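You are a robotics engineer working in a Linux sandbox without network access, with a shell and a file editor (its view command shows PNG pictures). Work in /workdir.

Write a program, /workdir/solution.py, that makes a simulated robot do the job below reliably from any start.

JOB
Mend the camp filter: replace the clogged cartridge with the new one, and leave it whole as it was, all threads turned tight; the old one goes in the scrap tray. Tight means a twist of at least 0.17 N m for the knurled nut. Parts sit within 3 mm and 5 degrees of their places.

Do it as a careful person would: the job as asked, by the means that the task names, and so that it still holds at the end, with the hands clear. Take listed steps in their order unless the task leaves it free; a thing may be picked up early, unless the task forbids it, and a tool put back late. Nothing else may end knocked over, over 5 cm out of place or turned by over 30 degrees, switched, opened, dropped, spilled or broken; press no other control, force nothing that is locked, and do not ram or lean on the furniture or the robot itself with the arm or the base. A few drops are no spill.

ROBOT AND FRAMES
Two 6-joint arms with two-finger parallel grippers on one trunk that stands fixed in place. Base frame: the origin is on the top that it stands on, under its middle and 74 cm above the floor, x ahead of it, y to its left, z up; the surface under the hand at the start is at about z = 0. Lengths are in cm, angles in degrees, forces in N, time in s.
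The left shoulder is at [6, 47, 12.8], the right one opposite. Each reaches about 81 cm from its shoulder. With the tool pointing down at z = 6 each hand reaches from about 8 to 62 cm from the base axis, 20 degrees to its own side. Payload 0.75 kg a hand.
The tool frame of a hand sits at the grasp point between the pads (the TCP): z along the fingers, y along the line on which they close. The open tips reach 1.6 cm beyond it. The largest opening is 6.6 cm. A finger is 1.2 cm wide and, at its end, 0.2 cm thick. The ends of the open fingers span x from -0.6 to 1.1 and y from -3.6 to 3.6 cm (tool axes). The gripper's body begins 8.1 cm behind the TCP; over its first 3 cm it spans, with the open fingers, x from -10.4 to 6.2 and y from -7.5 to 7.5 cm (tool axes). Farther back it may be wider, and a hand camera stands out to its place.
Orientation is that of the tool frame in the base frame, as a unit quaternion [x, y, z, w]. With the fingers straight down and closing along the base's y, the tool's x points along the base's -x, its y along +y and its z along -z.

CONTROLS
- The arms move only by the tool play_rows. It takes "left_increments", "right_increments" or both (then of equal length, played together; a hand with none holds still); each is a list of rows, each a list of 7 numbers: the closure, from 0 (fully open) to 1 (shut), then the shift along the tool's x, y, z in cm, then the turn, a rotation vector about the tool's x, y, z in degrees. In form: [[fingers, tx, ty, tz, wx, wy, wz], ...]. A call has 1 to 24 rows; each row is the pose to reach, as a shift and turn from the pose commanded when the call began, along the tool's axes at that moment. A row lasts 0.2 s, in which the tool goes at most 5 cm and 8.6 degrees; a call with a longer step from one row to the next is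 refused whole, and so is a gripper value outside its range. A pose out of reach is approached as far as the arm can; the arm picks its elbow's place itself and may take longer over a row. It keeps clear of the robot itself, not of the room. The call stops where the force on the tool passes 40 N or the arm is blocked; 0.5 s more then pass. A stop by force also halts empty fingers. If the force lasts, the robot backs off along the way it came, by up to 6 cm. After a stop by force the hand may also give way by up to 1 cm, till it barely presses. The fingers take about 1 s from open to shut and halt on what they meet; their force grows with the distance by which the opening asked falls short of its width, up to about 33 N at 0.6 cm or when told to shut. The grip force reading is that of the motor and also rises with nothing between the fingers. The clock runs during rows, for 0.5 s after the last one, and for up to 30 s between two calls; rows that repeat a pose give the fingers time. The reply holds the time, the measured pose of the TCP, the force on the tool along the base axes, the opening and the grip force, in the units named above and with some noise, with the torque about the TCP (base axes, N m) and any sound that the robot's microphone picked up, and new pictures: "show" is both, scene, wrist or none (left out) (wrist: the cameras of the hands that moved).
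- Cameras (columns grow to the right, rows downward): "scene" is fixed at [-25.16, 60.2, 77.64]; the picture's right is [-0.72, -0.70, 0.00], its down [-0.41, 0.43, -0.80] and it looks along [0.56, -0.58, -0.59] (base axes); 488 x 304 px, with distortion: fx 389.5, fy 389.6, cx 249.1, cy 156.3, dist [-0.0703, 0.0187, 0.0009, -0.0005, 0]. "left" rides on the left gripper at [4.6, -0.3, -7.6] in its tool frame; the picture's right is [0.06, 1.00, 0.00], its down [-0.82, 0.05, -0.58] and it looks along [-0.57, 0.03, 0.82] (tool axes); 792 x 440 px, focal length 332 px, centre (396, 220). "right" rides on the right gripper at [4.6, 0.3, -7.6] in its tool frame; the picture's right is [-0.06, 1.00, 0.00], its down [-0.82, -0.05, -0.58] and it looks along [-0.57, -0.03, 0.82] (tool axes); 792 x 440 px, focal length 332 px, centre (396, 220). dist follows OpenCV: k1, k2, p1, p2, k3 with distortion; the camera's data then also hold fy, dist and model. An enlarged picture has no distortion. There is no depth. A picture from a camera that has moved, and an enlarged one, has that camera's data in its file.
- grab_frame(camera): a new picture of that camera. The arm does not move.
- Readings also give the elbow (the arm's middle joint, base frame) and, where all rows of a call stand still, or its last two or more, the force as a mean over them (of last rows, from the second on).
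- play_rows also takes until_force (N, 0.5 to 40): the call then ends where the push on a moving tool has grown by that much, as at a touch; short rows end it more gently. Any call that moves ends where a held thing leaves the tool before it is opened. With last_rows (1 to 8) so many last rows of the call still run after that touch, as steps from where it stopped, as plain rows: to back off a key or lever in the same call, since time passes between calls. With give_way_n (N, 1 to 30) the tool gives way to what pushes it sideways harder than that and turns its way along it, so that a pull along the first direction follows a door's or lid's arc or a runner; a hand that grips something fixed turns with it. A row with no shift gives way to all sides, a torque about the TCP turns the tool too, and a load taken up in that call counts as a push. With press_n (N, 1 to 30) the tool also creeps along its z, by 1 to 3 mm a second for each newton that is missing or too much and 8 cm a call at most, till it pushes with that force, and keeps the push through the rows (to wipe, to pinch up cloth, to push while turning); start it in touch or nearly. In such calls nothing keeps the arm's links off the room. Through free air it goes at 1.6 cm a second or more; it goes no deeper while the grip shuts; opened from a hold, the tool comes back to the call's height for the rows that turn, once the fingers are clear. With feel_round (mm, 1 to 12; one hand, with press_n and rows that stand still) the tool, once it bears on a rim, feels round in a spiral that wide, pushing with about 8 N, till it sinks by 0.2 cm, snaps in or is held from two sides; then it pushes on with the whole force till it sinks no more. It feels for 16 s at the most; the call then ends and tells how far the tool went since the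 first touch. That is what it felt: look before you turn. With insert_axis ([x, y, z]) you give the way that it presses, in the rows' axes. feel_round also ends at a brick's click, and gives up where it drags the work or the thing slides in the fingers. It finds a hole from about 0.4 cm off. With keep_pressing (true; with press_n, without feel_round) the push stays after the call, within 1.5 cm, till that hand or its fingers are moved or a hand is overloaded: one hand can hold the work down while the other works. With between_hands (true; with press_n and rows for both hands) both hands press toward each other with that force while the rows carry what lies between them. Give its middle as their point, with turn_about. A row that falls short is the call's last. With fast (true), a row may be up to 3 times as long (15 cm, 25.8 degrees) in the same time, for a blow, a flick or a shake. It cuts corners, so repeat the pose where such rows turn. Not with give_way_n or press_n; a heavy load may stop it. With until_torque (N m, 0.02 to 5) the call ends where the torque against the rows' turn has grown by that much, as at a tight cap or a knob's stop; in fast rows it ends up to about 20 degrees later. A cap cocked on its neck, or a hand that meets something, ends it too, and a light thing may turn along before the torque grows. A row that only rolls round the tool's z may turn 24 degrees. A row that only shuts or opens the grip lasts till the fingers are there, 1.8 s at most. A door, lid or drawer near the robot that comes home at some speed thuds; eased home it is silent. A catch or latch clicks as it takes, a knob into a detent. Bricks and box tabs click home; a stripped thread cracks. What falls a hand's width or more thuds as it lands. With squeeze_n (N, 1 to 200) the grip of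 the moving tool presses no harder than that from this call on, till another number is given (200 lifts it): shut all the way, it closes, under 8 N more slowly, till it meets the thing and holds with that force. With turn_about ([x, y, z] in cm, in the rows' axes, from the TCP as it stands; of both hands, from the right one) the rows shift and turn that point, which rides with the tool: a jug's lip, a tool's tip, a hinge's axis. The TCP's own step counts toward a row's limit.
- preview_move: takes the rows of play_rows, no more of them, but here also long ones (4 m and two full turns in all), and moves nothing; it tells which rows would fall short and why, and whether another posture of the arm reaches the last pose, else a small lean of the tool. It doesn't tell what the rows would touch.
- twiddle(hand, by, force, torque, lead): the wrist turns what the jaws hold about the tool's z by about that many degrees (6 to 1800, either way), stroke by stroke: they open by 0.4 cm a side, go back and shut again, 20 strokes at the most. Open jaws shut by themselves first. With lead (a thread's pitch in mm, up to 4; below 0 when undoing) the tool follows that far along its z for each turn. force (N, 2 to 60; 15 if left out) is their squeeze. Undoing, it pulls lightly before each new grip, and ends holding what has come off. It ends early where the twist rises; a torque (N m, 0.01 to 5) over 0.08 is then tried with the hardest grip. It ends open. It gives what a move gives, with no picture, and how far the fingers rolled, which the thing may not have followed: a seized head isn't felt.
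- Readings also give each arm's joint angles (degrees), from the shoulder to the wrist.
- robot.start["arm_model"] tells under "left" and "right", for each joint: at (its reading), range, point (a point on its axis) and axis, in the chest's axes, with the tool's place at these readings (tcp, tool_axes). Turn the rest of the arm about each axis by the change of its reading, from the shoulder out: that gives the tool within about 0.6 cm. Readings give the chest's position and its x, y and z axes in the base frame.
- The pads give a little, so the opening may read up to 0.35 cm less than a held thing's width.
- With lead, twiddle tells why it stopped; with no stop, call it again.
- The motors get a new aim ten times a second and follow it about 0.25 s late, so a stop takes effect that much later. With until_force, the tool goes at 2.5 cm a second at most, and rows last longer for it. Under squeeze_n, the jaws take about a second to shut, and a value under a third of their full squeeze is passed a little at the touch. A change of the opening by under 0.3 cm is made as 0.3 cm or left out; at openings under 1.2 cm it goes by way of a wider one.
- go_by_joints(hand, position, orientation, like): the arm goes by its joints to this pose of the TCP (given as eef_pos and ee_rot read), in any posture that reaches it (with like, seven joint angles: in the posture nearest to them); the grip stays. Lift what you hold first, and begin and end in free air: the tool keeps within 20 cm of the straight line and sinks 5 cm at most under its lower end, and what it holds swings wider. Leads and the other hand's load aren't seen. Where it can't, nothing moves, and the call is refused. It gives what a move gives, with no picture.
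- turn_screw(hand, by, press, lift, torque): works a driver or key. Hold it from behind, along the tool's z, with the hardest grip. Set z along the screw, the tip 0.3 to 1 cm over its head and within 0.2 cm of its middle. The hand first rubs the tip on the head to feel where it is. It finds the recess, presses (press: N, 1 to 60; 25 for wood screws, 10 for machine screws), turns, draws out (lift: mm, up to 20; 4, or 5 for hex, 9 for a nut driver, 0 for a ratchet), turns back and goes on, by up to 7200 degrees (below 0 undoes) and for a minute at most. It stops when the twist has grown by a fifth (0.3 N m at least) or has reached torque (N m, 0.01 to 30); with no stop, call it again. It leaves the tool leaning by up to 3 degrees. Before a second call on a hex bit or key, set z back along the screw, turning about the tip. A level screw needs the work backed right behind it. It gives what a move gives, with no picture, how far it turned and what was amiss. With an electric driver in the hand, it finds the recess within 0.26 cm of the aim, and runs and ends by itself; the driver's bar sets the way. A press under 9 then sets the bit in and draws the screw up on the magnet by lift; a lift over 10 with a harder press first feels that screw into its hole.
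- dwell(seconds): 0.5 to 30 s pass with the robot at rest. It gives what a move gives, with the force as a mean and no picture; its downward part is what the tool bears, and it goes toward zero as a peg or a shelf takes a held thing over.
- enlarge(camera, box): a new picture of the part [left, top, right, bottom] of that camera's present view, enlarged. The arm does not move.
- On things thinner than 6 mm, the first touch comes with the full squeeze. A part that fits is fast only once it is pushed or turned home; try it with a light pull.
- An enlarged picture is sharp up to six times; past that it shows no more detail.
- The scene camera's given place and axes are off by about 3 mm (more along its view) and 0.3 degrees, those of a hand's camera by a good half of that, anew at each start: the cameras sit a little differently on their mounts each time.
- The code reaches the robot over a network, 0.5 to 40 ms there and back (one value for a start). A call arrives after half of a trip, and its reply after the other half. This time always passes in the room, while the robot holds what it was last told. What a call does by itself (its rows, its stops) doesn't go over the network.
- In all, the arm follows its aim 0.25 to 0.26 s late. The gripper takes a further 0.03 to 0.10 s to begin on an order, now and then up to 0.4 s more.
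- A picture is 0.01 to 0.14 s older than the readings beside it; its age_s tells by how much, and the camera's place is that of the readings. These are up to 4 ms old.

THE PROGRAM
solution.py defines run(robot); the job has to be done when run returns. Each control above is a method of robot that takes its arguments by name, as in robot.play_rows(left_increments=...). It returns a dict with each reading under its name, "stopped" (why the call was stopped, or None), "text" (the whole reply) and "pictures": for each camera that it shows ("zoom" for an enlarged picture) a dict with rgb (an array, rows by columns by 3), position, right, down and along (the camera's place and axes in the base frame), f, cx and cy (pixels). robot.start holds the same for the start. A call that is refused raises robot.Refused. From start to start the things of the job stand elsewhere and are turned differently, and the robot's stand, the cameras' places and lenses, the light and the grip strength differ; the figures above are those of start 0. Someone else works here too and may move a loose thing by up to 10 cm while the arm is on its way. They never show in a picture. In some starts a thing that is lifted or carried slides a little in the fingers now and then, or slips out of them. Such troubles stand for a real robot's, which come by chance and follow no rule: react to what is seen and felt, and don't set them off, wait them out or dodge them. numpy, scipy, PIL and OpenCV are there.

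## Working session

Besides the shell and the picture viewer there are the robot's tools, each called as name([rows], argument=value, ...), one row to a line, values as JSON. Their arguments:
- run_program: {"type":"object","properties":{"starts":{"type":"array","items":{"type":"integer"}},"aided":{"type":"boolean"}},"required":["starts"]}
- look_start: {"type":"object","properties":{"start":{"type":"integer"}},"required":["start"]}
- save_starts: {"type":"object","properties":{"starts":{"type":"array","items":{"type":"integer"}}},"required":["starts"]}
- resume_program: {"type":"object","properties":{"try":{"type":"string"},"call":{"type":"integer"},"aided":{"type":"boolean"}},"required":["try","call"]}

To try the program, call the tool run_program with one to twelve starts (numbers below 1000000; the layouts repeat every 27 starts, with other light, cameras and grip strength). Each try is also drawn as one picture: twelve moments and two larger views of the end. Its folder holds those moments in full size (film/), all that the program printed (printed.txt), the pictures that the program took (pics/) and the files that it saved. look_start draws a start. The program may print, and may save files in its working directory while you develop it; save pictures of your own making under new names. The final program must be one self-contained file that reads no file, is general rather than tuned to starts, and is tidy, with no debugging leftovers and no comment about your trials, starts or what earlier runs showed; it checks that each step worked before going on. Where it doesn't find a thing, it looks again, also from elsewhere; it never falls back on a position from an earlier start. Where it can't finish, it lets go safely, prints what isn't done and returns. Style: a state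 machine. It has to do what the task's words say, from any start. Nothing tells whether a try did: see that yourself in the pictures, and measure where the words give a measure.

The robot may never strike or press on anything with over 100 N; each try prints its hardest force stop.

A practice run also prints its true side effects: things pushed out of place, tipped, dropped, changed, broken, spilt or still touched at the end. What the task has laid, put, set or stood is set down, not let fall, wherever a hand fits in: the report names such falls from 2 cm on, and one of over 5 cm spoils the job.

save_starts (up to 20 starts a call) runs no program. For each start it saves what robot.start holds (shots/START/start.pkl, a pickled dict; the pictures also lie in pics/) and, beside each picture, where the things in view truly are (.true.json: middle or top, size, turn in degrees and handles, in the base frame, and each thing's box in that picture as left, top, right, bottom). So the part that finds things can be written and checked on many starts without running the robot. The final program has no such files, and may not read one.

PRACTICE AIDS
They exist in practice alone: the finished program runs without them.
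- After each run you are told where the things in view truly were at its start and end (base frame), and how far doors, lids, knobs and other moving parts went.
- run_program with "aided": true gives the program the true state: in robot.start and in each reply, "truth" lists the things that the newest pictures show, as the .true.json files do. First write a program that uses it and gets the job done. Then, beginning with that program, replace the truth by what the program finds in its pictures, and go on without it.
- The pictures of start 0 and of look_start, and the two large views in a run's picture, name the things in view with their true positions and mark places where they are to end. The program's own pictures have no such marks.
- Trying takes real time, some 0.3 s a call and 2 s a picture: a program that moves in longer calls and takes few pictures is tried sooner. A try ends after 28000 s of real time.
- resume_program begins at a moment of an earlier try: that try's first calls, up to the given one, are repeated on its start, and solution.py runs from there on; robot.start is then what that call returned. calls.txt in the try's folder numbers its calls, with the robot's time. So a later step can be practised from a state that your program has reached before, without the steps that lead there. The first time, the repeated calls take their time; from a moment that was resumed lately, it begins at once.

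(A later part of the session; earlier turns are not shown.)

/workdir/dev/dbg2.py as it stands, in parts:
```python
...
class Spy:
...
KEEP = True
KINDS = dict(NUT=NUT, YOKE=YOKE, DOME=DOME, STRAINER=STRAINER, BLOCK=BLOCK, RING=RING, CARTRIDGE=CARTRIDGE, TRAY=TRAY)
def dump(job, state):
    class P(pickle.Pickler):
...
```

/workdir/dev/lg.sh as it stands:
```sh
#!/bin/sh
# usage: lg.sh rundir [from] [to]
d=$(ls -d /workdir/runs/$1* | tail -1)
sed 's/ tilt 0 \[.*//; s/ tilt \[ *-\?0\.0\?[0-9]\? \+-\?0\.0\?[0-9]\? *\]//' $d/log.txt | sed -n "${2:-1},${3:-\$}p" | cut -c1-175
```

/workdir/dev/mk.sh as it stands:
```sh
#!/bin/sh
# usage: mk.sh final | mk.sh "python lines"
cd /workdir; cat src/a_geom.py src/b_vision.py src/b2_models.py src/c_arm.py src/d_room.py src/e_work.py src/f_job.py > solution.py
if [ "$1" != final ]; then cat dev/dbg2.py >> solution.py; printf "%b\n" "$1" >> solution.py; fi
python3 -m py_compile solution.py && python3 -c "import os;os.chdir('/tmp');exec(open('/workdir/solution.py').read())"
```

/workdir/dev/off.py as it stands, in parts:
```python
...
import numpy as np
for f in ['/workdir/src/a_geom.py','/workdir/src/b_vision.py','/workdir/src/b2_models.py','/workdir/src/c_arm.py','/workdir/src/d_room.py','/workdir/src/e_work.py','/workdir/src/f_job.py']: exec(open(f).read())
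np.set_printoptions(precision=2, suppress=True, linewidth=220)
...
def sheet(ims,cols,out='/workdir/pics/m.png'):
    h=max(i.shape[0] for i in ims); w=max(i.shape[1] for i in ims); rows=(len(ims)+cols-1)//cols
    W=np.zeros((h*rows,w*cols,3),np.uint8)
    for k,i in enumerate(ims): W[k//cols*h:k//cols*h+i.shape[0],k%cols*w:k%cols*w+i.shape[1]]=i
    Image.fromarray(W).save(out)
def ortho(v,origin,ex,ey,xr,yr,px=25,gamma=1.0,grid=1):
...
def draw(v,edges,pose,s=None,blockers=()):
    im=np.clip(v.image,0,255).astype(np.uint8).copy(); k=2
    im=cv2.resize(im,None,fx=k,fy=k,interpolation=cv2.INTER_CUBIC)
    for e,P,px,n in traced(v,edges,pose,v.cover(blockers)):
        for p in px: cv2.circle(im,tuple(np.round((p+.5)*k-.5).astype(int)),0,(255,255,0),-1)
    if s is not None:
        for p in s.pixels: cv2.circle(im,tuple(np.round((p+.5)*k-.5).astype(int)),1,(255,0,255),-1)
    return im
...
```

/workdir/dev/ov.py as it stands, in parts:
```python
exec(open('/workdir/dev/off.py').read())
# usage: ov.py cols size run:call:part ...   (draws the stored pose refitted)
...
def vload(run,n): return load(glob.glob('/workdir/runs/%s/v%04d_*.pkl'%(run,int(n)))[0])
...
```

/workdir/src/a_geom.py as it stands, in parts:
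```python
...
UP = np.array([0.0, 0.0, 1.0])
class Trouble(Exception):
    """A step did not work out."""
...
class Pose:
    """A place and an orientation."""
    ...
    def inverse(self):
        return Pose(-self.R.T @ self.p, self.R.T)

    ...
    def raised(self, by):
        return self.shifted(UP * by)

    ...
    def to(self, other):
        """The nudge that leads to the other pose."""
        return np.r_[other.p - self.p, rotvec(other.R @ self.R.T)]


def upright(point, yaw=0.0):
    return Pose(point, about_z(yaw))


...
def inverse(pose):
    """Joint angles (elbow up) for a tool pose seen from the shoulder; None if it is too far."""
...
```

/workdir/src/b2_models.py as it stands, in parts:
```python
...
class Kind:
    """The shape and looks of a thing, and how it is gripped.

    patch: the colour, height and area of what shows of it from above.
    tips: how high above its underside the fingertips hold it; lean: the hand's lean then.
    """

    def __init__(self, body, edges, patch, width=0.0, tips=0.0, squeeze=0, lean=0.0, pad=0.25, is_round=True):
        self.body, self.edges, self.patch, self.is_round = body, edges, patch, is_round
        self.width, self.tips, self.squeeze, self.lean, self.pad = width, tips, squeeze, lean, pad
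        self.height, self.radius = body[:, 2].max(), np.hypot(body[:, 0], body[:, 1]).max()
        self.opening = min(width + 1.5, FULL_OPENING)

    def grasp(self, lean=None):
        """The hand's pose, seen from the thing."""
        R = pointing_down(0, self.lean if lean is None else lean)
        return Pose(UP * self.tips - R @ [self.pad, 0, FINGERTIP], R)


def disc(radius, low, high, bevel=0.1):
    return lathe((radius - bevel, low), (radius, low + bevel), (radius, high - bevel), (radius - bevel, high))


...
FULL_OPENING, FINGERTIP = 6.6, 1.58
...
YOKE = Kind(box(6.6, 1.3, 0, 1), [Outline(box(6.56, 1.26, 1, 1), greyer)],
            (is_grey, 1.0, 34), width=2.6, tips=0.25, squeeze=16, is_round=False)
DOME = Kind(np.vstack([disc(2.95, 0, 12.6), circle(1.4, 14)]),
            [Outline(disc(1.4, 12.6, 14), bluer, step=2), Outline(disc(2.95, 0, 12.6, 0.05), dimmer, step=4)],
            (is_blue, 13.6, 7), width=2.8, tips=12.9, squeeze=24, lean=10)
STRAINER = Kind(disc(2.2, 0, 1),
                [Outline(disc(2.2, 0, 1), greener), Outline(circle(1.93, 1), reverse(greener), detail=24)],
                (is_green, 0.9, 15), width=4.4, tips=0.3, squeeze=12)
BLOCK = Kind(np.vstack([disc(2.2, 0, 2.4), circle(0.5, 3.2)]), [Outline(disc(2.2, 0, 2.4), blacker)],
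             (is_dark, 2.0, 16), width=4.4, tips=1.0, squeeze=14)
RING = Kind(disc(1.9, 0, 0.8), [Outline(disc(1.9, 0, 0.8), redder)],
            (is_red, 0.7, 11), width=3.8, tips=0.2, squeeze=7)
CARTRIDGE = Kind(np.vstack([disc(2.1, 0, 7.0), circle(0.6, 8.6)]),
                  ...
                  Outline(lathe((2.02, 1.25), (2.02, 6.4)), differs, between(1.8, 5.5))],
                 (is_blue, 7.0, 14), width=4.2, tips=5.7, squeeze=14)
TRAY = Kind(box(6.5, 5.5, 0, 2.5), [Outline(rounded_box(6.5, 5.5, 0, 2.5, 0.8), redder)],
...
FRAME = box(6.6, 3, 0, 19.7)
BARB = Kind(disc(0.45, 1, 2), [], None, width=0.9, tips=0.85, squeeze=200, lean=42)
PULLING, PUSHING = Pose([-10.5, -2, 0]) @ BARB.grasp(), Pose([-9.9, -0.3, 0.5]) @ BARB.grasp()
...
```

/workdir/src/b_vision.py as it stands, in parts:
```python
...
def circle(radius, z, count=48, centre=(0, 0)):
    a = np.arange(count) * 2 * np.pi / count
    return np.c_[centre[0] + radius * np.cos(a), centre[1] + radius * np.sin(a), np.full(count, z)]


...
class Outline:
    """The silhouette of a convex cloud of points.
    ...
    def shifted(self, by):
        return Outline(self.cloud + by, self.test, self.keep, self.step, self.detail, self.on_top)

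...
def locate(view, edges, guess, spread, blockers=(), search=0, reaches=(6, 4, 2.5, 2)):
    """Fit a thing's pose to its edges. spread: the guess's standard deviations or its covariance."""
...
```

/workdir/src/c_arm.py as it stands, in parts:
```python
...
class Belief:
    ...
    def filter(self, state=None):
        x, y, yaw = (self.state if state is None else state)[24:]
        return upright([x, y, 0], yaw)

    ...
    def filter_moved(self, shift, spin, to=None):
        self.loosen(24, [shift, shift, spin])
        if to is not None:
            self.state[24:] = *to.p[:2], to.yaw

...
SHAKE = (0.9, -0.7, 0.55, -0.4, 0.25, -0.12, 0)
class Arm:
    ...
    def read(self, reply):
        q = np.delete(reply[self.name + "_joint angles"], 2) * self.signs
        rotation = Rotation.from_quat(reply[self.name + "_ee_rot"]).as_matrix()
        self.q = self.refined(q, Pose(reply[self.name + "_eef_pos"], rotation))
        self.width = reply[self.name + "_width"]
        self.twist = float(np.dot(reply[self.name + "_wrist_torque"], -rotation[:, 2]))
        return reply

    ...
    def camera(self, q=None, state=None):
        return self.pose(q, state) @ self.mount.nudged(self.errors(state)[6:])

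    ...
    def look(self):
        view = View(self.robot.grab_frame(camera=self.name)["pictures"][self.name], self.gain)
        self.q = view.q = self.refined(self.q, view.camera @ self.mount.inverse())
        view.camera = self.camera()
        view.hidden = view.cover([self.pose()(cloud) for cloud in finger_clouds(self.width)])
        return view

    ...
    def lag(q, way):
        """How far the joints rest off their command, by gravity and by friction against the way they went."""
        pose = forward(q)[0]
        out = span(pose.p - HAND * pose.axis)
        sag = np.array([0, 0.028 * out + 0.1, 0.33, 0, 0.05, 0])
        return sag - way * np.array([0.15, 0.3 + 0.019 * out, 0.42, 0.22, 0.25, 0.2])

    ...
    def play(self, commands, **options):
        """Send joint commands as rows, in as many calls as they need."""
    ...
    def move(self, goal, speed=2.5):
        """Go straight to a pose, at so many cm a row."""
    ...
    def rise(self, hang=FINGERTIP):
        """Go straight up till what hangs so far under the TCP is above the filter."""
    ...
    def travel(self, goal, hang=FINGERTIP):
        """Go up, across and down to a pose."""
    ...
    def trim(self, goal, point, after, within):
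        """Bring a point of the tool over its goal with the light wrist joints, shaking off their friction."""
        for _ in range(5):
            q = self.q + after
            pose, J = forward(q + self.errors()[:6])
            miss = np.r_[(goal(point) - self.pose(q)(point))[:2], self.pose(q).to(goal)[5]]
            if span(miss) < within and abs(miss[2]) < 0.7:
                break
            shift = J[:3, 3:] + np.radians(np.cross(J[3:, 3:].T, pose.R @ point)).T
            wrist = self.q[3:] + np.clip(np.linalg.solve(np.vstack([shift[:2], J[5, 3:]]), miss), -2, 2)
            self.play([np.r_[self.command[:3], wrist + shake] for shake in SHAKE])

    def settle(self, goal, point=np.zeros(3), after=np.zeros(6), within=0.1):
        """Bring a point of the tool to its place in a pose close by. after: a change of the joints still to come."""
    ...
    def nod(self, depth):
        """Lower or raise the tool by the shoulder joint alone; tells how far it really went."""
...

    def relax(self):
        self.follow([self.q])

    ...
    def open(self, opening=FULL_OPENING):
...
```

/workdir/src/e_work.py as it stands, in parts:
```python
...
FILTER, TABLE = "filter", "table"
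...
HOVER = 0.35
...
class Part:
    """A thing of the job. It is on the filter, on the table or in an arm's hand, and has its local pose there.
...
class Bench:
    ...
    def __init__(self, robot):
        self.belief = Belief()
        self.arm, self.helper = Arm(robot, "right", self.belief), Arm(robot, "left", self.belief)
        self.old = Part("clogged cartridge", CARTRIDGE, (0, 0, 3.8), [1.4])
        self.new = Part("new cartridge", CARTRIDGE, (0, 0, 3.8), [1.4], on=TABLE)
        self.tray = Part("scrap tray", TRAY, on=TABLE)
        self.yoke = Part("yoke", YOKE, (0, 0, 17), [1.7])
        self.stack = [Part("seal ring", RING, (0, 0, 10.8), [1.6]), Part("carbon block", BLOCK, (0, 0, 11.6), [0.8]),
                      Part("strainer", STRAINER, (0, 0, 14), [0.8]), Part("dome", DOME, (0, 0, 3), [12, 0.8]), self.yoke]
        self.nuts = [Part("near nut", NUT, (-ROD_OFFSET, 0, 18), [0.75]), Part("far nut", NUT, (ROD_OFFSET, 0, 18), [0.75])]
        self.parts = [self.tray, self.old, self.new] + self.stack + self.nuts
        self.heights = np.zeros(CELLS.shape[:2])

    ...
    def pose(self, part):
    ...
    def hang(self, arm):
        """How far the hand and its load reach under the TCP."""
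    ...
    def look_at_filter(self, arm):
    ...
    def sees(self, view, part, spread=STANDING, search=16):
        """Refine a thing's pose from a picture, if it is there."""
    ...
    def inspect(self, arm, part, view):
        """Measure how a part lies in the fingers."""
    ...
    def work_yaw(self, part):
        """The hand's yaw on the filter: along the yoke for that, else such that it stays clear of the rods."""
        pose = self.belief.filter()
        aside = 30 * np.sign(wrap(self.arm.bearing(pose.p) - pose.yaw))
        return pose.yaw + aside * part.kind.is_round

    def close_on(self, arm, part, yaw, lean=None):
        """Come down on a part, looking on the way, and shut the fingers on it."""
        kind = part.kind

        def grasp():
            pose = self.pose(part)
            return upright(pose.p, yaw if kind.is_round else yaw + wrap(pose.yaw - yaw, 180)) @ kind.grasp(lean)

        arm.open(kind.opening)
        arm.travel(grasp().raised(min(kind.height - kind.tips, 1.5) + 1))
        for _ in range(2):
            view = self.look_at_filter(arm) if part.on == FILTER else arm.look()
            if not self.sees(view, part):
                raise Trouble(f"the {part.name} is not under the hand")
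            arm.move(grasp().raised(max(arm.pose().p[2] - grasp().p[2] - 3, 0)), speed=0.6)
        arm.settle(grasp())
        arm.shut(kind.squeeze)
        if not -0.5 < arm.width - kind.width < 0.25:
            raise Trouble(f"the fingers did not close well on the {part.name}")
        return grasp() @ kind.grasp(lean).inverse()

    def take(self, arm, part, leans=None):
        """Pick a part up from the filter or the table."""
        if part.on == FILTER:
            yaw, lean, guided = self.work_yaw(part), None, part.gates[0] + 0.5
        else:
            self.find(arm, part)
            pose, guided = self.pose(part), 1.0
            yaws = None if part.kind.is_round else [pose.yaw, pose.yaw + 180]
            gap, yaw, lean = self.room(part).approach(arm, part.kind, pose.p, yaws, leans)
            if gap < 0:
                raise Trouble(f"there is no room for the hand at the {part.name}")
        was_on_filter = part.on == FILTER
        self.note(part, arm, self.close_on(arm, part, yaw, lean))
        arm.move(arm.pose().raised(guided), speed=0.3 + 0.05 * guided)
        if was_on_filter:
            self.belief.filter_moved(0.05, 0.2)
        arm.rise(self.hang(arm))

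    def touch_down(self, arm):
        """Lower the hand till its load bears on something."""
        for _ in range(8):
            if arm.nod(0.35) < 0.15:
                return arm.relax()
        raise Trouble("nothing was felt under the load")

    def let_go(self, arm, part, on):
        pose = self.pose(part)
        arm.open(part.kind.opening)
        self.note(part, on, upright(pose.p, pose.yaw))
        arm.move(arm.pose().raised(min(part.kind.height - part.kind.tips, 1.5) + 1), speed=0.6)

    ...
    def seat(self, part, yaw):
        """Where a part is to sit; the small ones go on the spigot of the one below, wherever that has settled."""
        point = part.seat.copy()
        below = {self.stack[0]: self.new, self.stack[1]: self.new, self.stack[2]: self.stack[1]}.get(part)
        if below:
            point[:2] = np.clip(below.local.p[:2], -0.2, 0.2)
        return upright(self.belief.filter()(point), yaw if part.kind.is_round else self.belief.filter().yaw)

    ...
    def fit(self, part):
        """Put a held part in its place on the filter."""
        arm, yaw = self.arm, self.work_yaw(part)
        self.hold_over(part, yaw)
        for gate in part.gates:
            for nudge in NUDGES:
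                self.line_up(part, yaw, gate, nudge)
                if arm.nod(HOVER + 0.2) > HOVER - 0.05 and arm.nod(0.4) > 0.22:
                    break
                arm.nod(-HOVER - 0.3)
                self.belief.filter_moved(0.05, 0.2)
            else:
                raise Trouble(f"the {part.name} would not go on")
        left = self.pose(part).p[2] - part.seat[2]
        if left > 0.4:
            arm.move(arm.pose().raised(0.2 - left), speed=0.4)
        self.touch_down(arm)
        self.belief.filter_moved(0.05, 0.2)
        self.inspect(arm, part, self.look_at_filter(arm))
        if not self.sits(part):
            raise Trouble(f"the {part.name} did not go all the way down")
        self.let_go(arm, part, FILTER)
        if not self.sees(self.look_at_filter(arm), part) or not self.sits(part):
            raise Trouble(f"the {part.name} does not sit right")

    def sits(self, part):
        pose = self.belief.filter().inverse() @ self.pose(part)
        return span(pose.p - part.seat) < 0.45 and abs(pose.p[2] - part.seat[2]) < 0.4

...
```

View /workdir/runs/025_start0/film.png

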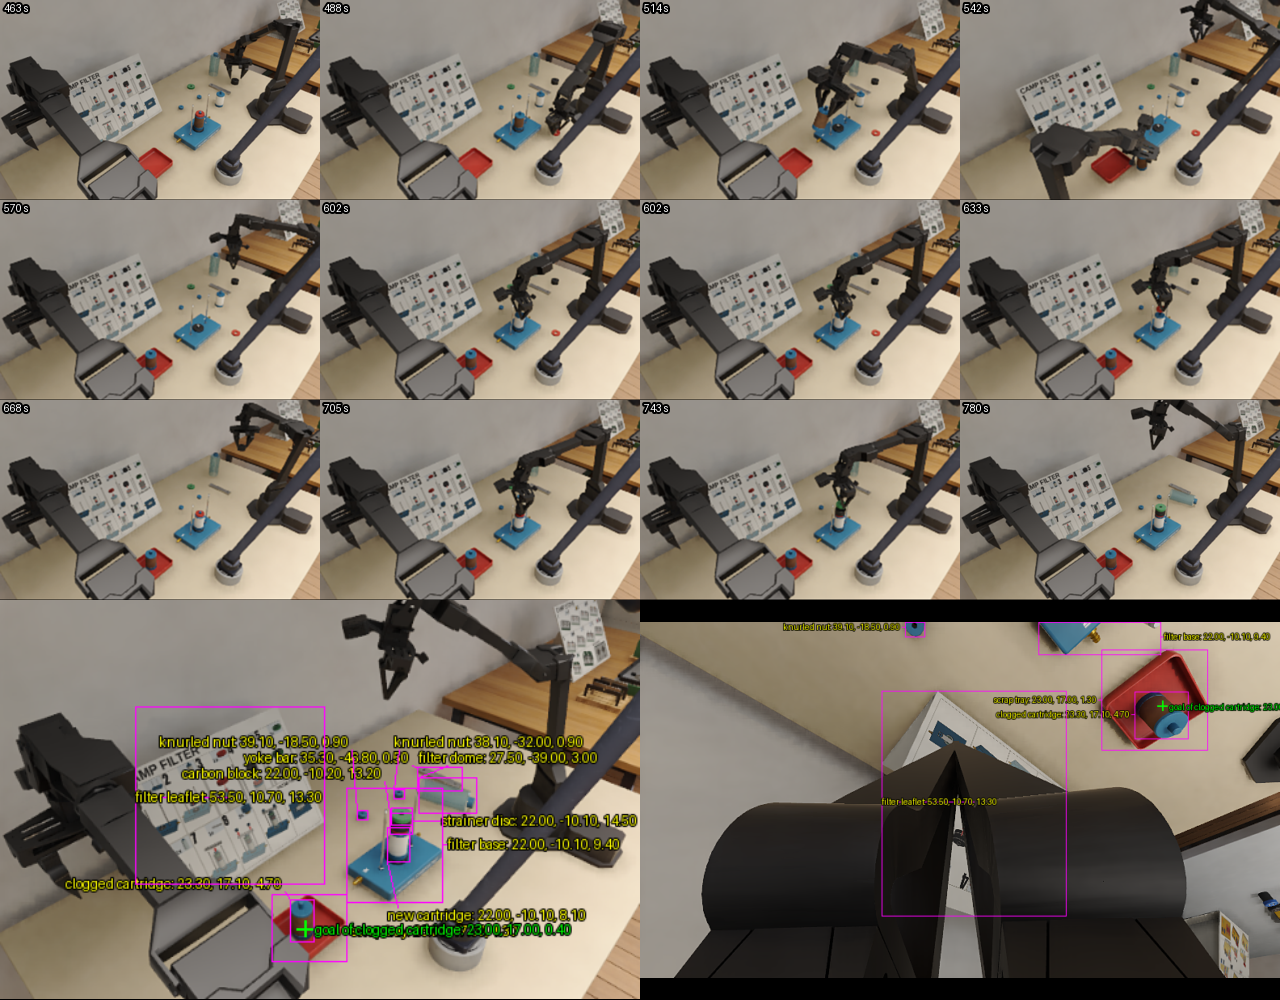

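```bash
cd /workdir && python3 - <<'E'
p='src/b2_models.py'; s=open(p).read()
s=s.replace("(is_grey, 1.0, 34), width=2.6, tips=0.25, squeeze=16, is_round=False)","(is_grey, 1.0, 34), width=2.6, tips=0.2, squeeze=28, is_round=False)")
s=s.replace("(is_blue, 13.6, 7), width=2.8, tips=12.9, squeeze=24, lean=10)","(is_blue, 13.6, 7), width=5.9, tips=10.0, squeeze=20, lean=6)")
s=s.replace("(is_green, 0.9, 15), width=4.4, tips=0.3, squeeze=12)","(is_green, 0.9, 15), width=4.4, tips=0.2, squeeze=20)")
s=s.replace('''             (is_dark, 2.0, 16), width=4.4, tips=1.0, squeeze=14)
''','''             (is_dark, 2.0, 16), width=4.4, tips=0.5, squeeze=24)
TOPPED_BLOCK = Kind(disc(2.2, 0, 3.4),
                    [edge.shifted(2.4 * UP) for edge in STRAINER.edges] + [Outline(circle(2.17, 0.05), blacker, facing)],
                    (is_green, 3.3, 15), width=4.4, tips=0.9, squeeze=24)
''')
s=s.replace("(is_red, 0.7, 11), width=3.8, tips=0.2, squeeze=7)","(is_red, 0.7, 11), width=3.8, tips=0.15, squeeze=12)")
s=s.replace("(is_blue, 7.0, 14), width=4.2, tips=5.7, squeeze=14)","(is_blue, 7.0, 14), width=4.2, tips=4.7, squeeze=24)")
s=s.replace('''        self.opening = min(width + 1.5, FULL_OPENING)
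''','''        self.opening = min(width + 1.5, FULL_OPENING)
        self.clear = patch[1] - tips + 0.9
''')
s=s.replace("BARB = Kind(disc(0.45, 1, 2), [], None,","BARB = Kind(disc(0.45, 1, 2), [], (None, 2, 2),")
s=s.replace("    tips: how high above its underside the fingertips hold it; lean: the hand's lean then.\n","    tips: how high above its underside the fingertips hold it; lean: the hand's lean then.\n    clear: how far the hand has to go up from there for the fingers to be over it.\n")
open(p,'w').write(s)

p='src/c_arm.py'; s=open(p).read()
s=s.replace('''            self.play([np.r_[self.command[:3], wrist + shake] for shake in SHAKE])''','''            at_rest = self.q - self.lag(self.q, 0)
            self.play([np.r_[at_rest[:3], wrist + shake] for shake in SHAKE])''')
s=s.replace('''    def relax(self):''','''    def sinks(self, depth):
        """Lower the tool so far in light steps; tells whether nothing stopped it on the way."""
        level = self.pose().p[2] - depth
        while self.pose().p[2] > level:
            if self.nod(0.45) < 0.13:
                self.relax()
                return False
        return True

    def relax(self):''')
open(p,'w').write(s)

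p='src/e_work.py'; s=open(p).read()
s=s.replace('''        self.stack = [Part("seal ring", RING, (0, 0, 10.8), [1.6]), Part("carbon block", BLOCK, (0, 0, 11.6), [0.8]),
                      Part("strainer", STRAINER, (0, 0, 14), [0.8]), Part("dome", DOME, (0, 0, 3), [12, 0.8]), self.yoke]''','''        self.stack = [Part("seal ring", RING, (0, 0, 10.8), [1.6]), Part("carbon block", TOPPED_BLOCK, (0, 0, 11.6), [0.8]),
                      Part("dome", DOME, (0, 0, 3), [12, 0.8]), self.yoke]''')
s=s.replace("aside = 30 * np.sign","aside = 35 * np.sign")
s=s.replace("arm.travel(grasp().raised(min(kind.height - kind.tips, 1.5) + 1))","arm.travel(grasp().raised(kind.clear + 0.5))")
s=s.replace('''        for _ in range(2):
            view = self.look_at_filter(arm) if part.on == FILTER else arm.look()
            if not self.sees(view, part):
                raise Trouble(f"the {part.name} is not under the hand")
            arm.move(grasp().raised(max(arm.pose().p[2] - grasp().p[2] - 3, 0)), speed=0.6)
        arm.settle(grasp())
''','''        for first in (True, False):
            view = self.look_at_filter(arm) if part.on == FILTER else arm.look()
            if not self.sees(view, part):
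                raise Trouble(f"the {part.name} is not under the hand")
            if first and kind.opening < kind.width + 1:
                arm.settle(grasp().raised(kind.clear), FINGERTIP * UP)
            arm.move(grasp(), speed=0.6)
        arm.settle(grasp(), within=0.15)
''')
s=s.replace('''        for _ in range(8):
            if arm.nod(0.35) < 0.15:
                return arm.relax()
        raise Trouble("nothing was felt under the load")''','''        if arm.sinks(2.5):
            raise Trouble("nothing was felt under the load")''')
s=s.replace("arm.move(arm.pose().raised(min(part.kind.height - part.kind.tips, 1.5) + 1), speed=0.6)","arm.move(arm.pose().raised(part.kind.clear + 0.3), speed=0.6)")
s=s.replace('''        below = {self.stack[0]: self.new, self.stack[1]: self.new, self.stack[2]: self.stack[1]}.get(part)
        if below:
            point[:2] = np.clip(below.local.p[:2], -0.2, 0.2)
''','''        if part in self.stack[:-2]:
            below = self.stack[1] if part.kind is STRAINER else self.new
            point[:2] = np.clip(below.local.p[:2], -0.15, 0.15)
''')
s=s.replace("                if arm.nod(HOVER + 0.2) > HOVER - 0.05 and arm.nod(0.4) > 0.22:\n","                if arm.sinks(self.pose(part).p[2] - part.seat[2] - gate + 0.4):\n")
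s=s.replace("abs(pose.p[2] - part.seat[2]) < 0.4","abs(pose.p[2] - part.seat[2]) < 0.5")
s=s.replace('''        if was_on_filter:
            self.belief.filter_moved(0.05, 0.2)
        arm.rise(self.hang(arm))
''','''        if was_on_filter:
            self.belief.filter_moved(0.05, 0.2)
        self.inspect(arm, part, arm.look())
        arm.rise(self.hang(arm))
''')
open(p,'w').write(s)
for p in ('dev/dbg2.py','dev/off.py'):
    s=open(p).read(); s=s.replace("BLOCK=BLOCK,","BLOCK=BLOCK, TOPPED_BLOCK=TOPPED_BLOCK,"); open(p,'w').write(s)
E
ls runs/025_start0/*.pk | tail -2; dev/mk.sh "RESUME='025_start0/s0593_put_together.pk'"
```

```text
runs/025_start0/s0558_put_together.pk
runs/025_start0/s0593_put_together.pk
```

resume_program(try="runs/025_start0", call=593, aided=true)

```text
start 0: the program ran to its end; ended at 864 s after 83 calls; force stops 0; side effects: wf yoke is still touched; picture: runs/026_start0/film.png
truly, at the start (base frame, cm): new cartridge middle [27.3, -34.5, 4.3], turned -44.0 degrees; carbon block middle [22.0, -10.0, 13.2], turned -90.0 degrees; strainer disc middle [22.0, -10.0, 14.5], turned -90.0 degrees; filter dome middle [22.0, -10.0, 10.0], turned -90.0 degrees; yoke bar middle [22.0, -10.0, 17.5], turned -90.0 degrees; knurled nut middle [22.0, -4.8, 18.8], turned -90.0 degrees; knurled nut middle [22.0, -15.2, 18.8], turned -90.0 degrees; clogged cartridge middle [22.0, -10.0, 8.1], turned -90.0 degrees; scrap top [23.0, 17.0, 0.4], turned -90.0 degrees; filter base middle [22.0, -10.0, 9.4], turned -90.0 degrees; scrap tray middle [23.0, 17.0, 1.3], turned -90.0 degrees
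truly, at the end (base frame, cm): new cartridge middle [22.0, -10.1, 8.1], turned -13.0 degrees; carbon block middle [22.0, -10.2, 13.2], turned -90.0 degrees; strainer disc middle [22.0, -10.1, 14.5], turned -89.0 degrees; filter dome middle [22.1, -10.2, 10.0], turned -94.0 degrees; yoke bar middle [22.1, -10.0, 18.5], turned -90.0 degrees; knurled nut middle [39.1, -18.5, 0.9], turned -77.0 degrees; clogged cartridge middle [23.3, 17.1, 4.7], turned -52.0 degrees; scrap top [23.0, 17.0, 0.4], turned -90.0 degrees; filter base middle [22.0, -10.1, 9.4], turned -90.0 degrees; scrap tray middle [23.0, 17.0, 1.3], turned -90.0 degrees; filter leaflet middle [53.5, 10.7, 13.3], turned -88.0 degrees
<run_path>.Trouble: the yoke did not go all the way down
calls 676 clock 864.0
```

```bash
cd /workdir && dev/lg.sh 026 1 140 | grep -v "^  File\|^    "
```

```text
[593 757s] == STATE put_together 13:56:14
[593 757s] take r dome
[593 757s]  find r dome
[596 762s]   sees dome True 150/0.91 [ 48.42 -59.19  -0.3 ] true [47.8, -58.7, 7.0] tilt 0 err [ 0.62 -0.49 -0.3 ]
[596 762s]  close_on r dome -16.02 6
[600 766s]   sees dome True 143/0.53 [ 48.4  -59.14  -0.29] true [47.8, -58.7, 7.0] tilt 0 err [ 0.6  -0.44 -0.29]
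[601 768s]   nod 0.57 -> 0.72 z 15.65 F [-11.7, 3.1, -3.6]
[602 769s]   nod -0.31 -> -0.27 z 15.91 F [0.7, -0.4, -7.9]
[602 769s]   settled [ 0.06 -0.07  0.11] [0.27 1.03 0.06]
[604 771s]   sees dome True 212/0.57 [ 48.39 -59.13  -0.15] true [47.8, -58.7, 7.0] tilt 0 err [ 0.59 -0.43 -0.15]
[605 772s]   settled [ 0.06 -0.06  0.11] [-0.33 -0.07  0.03]
[606 773s]   shut 5.81 19.7 F [9.9, -3.1, -0.5]
[608 775s]  sees dome True 243/0.69 [ 1.41 -0.02 11.62] tilt [-0.1   0.37] true [47.7, -58.8, 8.0] tilt 0 err [ 0.61 -0.35 -0.16]
[608 775s]  sees dome True 205/0.58 [ 1.46  0.04 11.63] tilt [ 0.16 -0.05] true [47.7, -58.8, 8.0] tilt 0 err [ 0.61 -0.33 -0.18]
[609 777s] fit dome
[610 777s]  sees dome True 246/0.69 [ 1.41 -0.02 11.63] tilt [0.37 0.37] true [47.7, -58.8, 28.1] tilt 1 err [ 0.6  -0.38 -0.18]
[610 777s]  sees dome True 213/0.60 [ 1.46  0.03 11.64] tilt [0.59 0.  ] true [47.7, -58.8, 28.1] tilt 1 err [ 0.6  -0.36 -0.19]
[613 783s]  filter r True 73/1.00 F [ 23.01 -10.09] 88.6 err [1.01 0.01] -1.4
[613 783s]  sees dome True 223/0.65 [ 1.36 -0.   11.62] tilt [-0.4  -0.22] true [22.0, -10.2, 24.1] tilt 0 err [ 0.97  0.   -0.02]
[613 783s]  sees dome True 190/0.56 [ 1.46  0.03 11.63] tilt [0.09 0.15] true [22.0, -10.2, 24.1] tilt 0 err [ 0.95 -0.01 -0.04]
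[613 783s]  line_up dome 53.59 12 [0. 0. 0.]
[615 784s]   filter r True 79/1.00 F [ 23.01 -10.09] 88.6 err [1.01 0.01] -1.4
[615 784s]   sees dome True 210/0.62 [ 1.36  0.   11.62] tilt [-0.38 -0.38] true [22.0, -10.1, 22.7] tilt 0 err [ 0.95 -0.08 -0.04]
[615 784s]   sees dome True 189/0.56 [ 1.46  0.03 11.63] true [22.0, -10.1, 22.7] tilt 0 err [ 0.92 -0.09 -0.06]
[621 795s]   settled [-0.07 -0.19  0.07] [-0.22  0.24 -0.01]
[622 796s]  nod 0.45 -> 0.41 z 26.73 F [-2.6, -6.4, -1.7]
[623 797s]  nod 0.45 -> 0.39 z 26.33 F [-2.5, -5.1, -1.9]
[624 798s]  nod 0.45 -> 0.44 z 25.89 F [-2.3, -4.6, -2.0]
[624 798s]  line_up dome 53.59 0.80 [0. 0. 0.]
[626 801s]   filter r True 187/0.87 F [ 23.01 -10.1 ] 88.6 err [1.01 0.  ] -1.4
[626 801s]   sees dome True 164/0.53 [ 1.44 -0.02 11.65] tilt [0.05 0.59] true [22.1, -10.2, 11.5] tilt 1 err [ 0.94 -0.04 -0.14]
[626 801s]   sees dome True 176/0.58 [ 1.42  0.03 11.66] tilt [0.2  0.48] true [22.1, -10.2, 11.5] tilt 1 err [ 0.93 -0.01 -0.15]
[632 812s]   settled [ 0.03 -0.04  0.08] [0.09 0.2  0.  ]
[633 813s]  nod 0.45 -> 0.43 z 15.55 F [-1.5, -1.9, 2.9]
[634 814s]  nod 0.45 -> 0.34 z 15.21 F [-2.3, -4.9, 0.6]
[635 815s]  nod 0.45 -> 0.33 z 14.88 F [-0.1, -0.3, 3.2]
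[636 816s]  nod 0.45 -> 0.23 z 14.66 F [-0.9, -1.7, 4.6]
[637 817s]  nod 0.45 -> 0.01 z 14.65 F [-4.2, -5.9, 5.1]
[639 818s]  filter r True 243/0.86 F [ 23.01 -10.1 ] 88.7 err [ 1.01 -0.  ] -1.3
[639 818s]  sees dome True 175/0.54 [ 1.19  0.02 11.67] true [22.1, -10.2, 10.0] tilt 0 err [ 0.92 -0.01 -0.1 ]
[639 818s]  sees dome True 157/0.55 [ 1.42  0.01 11.69] tilt [0.85 1.2 ] true [22.1, -10.2, 10.0] tilt 0 err [ 0.89 -0.06 -0.15]
[642 822s]  filter r True 182/0.93 F [ 23.   -10.11] 88.6 err [ 1.   -0.01] -1.4
[642 822s]  sees dome True 143/0.70 [-0.09 -0.03  2.7 ] true [22.1, -10.2, 10.0] tilt 0 err [ 0.94  0.   -0.3 ]
[642 822s] == STATE put_together 13:57:40
[642 822s] take r yoke
[642 822s]  find r yoke
[645 827s]   sees yoke True 115/0.99 [ 35.97 -47.05   0.  ] true [35.3, -46.8, 0.5] tilt 0 err [ 0.67 -0.25  0.  ] yaw err -0.6
[645 827s]  close_on r yoke -0.56 0.00
[649 832s]   sees yoke True 197/0.96 [ 35.98 -47.04  -0.05] true [35.3, -46.8, 0.5] tilt 0 err [ 0.68 -0.24 -0.05] yaw err -0.5
[651 834s]   sees yoke True 192/0.83 [ 36.04 -47.02  -0.14] true [35.3, -46.8, 0.5] tilt 0 err [ 0.74 -0.22 -0.14] yaw err -0.6
[653 836s]   nod 0.18 -> 0.11 z 1.70 F [-7.9, 1.1, 1.2]
[653 836s]   settled [ 0.   -0.05  0.06] [-0.01  0.14  0.15]
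[654 837s]   shut 2.55 25.0 F [-4.9, -0.4, 4.1]
[656 838s]  sees yoke True 195/0.98 [ 0.59 -0.02  1.69] tilt [-1.93  0.24] true [35.3, -46.9, 1.5] tilt 0 err [ 0.39 -0.21 -0.04] yaw err -0.4
[656 838s]  sees yoke True 162/0.81 [ 0.19 -0.02  1.77] tilt [0.29 0.02] true [35.3, -46.9, 1.5] tilt 0 err [ 0.8  -0.22 -0.12] yaw err -0.5
[657 841s] fit yoke
[658 841s]  sees yoke True 158/0.80 [ 0.19 -0.01  1.57] tilt [0.45 0.06] true [35.2, -46.9, 21.7] tilt 0 err [ 0.82 -0.24  0.09] yaw err -0.5
[658 841s]  sees yoke True 158/0.79 [ 0.19 -0.01  1.56] tilt [ 0.12 -0.02] true [35.2, -46.9, 21.7] tilt 0 err [ 0.82 -0.24  0.1 ] yaw err -0.5
[661 845s]  filter r True 120/1.00 F [ 23.   -10.11] 88.6 err [ 1.   -0.01] -1.4
[661 845s]  sees yoke True 187/0.95 [ 0.58 -0.01  1.61] tilt [-0.05 -1.16] true [22.0, -10.3, 21.2] tilt 0 err [ 0.98 -0.44  0.06] yaw err -0.5
[661 845s]  sees yoke True 187/0.95 [ 0.41 -0.    1.6 ] tilt [0.01 0.34] true [22.0, -10.3, 21.2] tilt 0 err [ 0.98 -0.25  0.07] yaw err -0.6
[661 845s]  line_up yoke 88.65 1.70 [0. 0. 0.]
[663 846s]   filter r True 117/1.00 F [ 23.   -10.11] 88.6 err [ 1.   -0.01] -1.4
[663 846s]   sees yoke True 179/0.91 [ 0.57 -0.    1.6 ] tilt [ 0.26 -1.34] true [22.0, -10.1, 19.8] tilt 0 err [ 0.96 -0.38  0.11] yaw err -1.3
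[663 846s]   sees yoke True 183/0.93 [ 0.4  -0.    1.59] tilt [0.18 0.05] true [22.0, -10.1, 19.8] tilt 0 err [ 0.97 -0.19  0.12] yaw err -1.4
[669 857s]   settled [0.04 0.   0.17] [0.37 0.08 0.01]
[670 858s]  nod 0.45 -> 0.32 z 20.49 F [-1.2, -3.1, 0.8]
[671 860s]  nod 0.45 -> 0.39 z 20.11 F [-4.3, -8.0, -2.3]
[672 861s]  nod 0.45 -> 0.33 z 19.78 F [-3.6, -7.7, 0.0]
[674 863s]  nod 0.45 -> 0.00 z 19.67 F [-3.1, -6.4, 3.3]
[676 864s]  filter r True 101/1.00 F [ 23.01 -10.11] 88.6 err [ 1.01 -0.01] -1.4
[676 864s]  sees yoke True 183/0.93 [ 0.53 -0.01  1.6 ] tilt [-0.1  -0.92] true [22.1, -10.0, 18.5] tilt 0 err [ 1.04 -0.36  0.05] yaw err -1.3
[676 864s]  sees yoke True 184/0.93 [ 0.4  -0.    1.58] tilt [0.15 0.14] true [22.1, -10.0, 18.5] tilt 0 err [ 1.04 -0.23  0.06] yaw err -1.3
[676 864s] Traceback (most recent call last):
<run_path>.Trouble: the yoke did not go all the way down
```

```bash
cd /workdir && cat > dev/p7.py <<'E'
exec(open('/workdir/dev/ov.py').read().split("if __name__")[0])
ims=[]
for n in (658,676):
    v=vload('026_start0',n); on,p,R=v.parts['yoke']; P=Pose(p,R)
    s=locate(v,YOKE.edges,P,[.4,.4,.4,3,3,3],search=16); print(P.to(s.pose))
    ims.append(draw(v,YOKE.edges,s.pose,s)[:,450:1150])
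sheet(ims,2)
E
python3 dev/p7.py
```

```text
[ 0.    0.01  0.19 -0.08  0.36 -0.03]
[ 0.   -0.13 -0.02  1.21 -0.21  0.13]
```

View /workdir/pics/m.png

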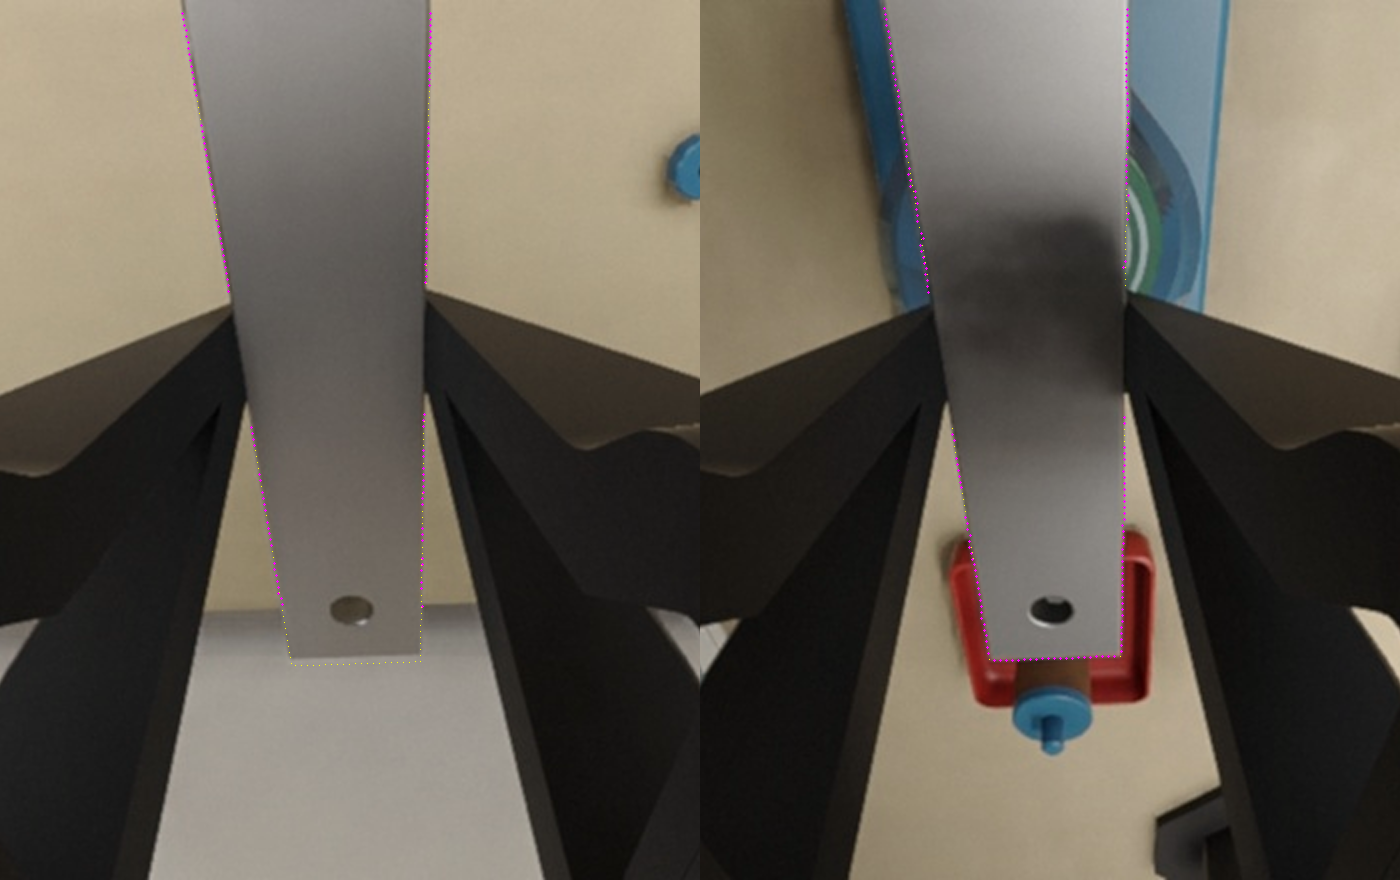

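```bash
cd /workdir && grep -n "sees yoke" runs/019_start14/log.txt | cut -c1-150; cat > dev/p8.py <<'E'
exec(open('/workdir/dev/ov.py').read().split("if __name__")[0])
ims=[]
for run,n in (('019_start0',266),('019_start0',268),('019_start14',268),('019_start0',241)):
    try: v=vload(run,n)
    except Exception: v=vload(run,n+1)
    F=upright([*v.filter[:2],0],v.filter[2]); print(F.inverse()(v.camera.p))
    ims.append(ortho(v,F([0,0,18]),F.R[:,0],F.R[:,1],(-7.5,7.5),(-2,2),px=90))
sheet(ims,1)
E
python3 dev/p8.py
```

```text
115:[266 316s]   sees yoke True 153/0.73 [-0.16  0.05 17.05] tilt [-0.   -0.01] true [36.9, -15.0, 17.5] tilt 0 err [ 0.09 -0.63  0.05] yaw err -0.5
117:[268 318s]   sees yoke True 182/0.77 [-0.24  0.06 17.08] tilt [-0.   -0.01] true [36.9, -15.0, 17.5] tilt 0 err [ 0.08 -0.7   0.08] yaw err -0.3
121:[281 334s]  sees yoke True 145/0.74 [ 0.32 -0.    2.  ] tilt [-0.83  0.14] true [48.8, -34.1, 4.0] tilt 0 err [-0.53 -0.89  0.03] yaw err -0.9
122:[281 334s]  sees yoke True 138/0.71 [0.13 0.01 2.04] tilt [0.29 0.04] true [48.8, -34.1, 4.0] tilt 0 err [-0.34 -0.83 -0.01] yaw err -0.9
125:[288 341s]  sees yoke True 199/0.95 [ 48.35 -34.96  -0.11] tilt [-0.01 -0.  ] true [48.6, -34.2, 0.5] tilt 0 err [-0.25 -0.76 -0.11] yaw err -1.1
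[-4.55  0.48 28.04]
[-4.87  0.64 26.45]
[-4.6   0.14 26.52]
[ 9.86  0.57 27.91]
```

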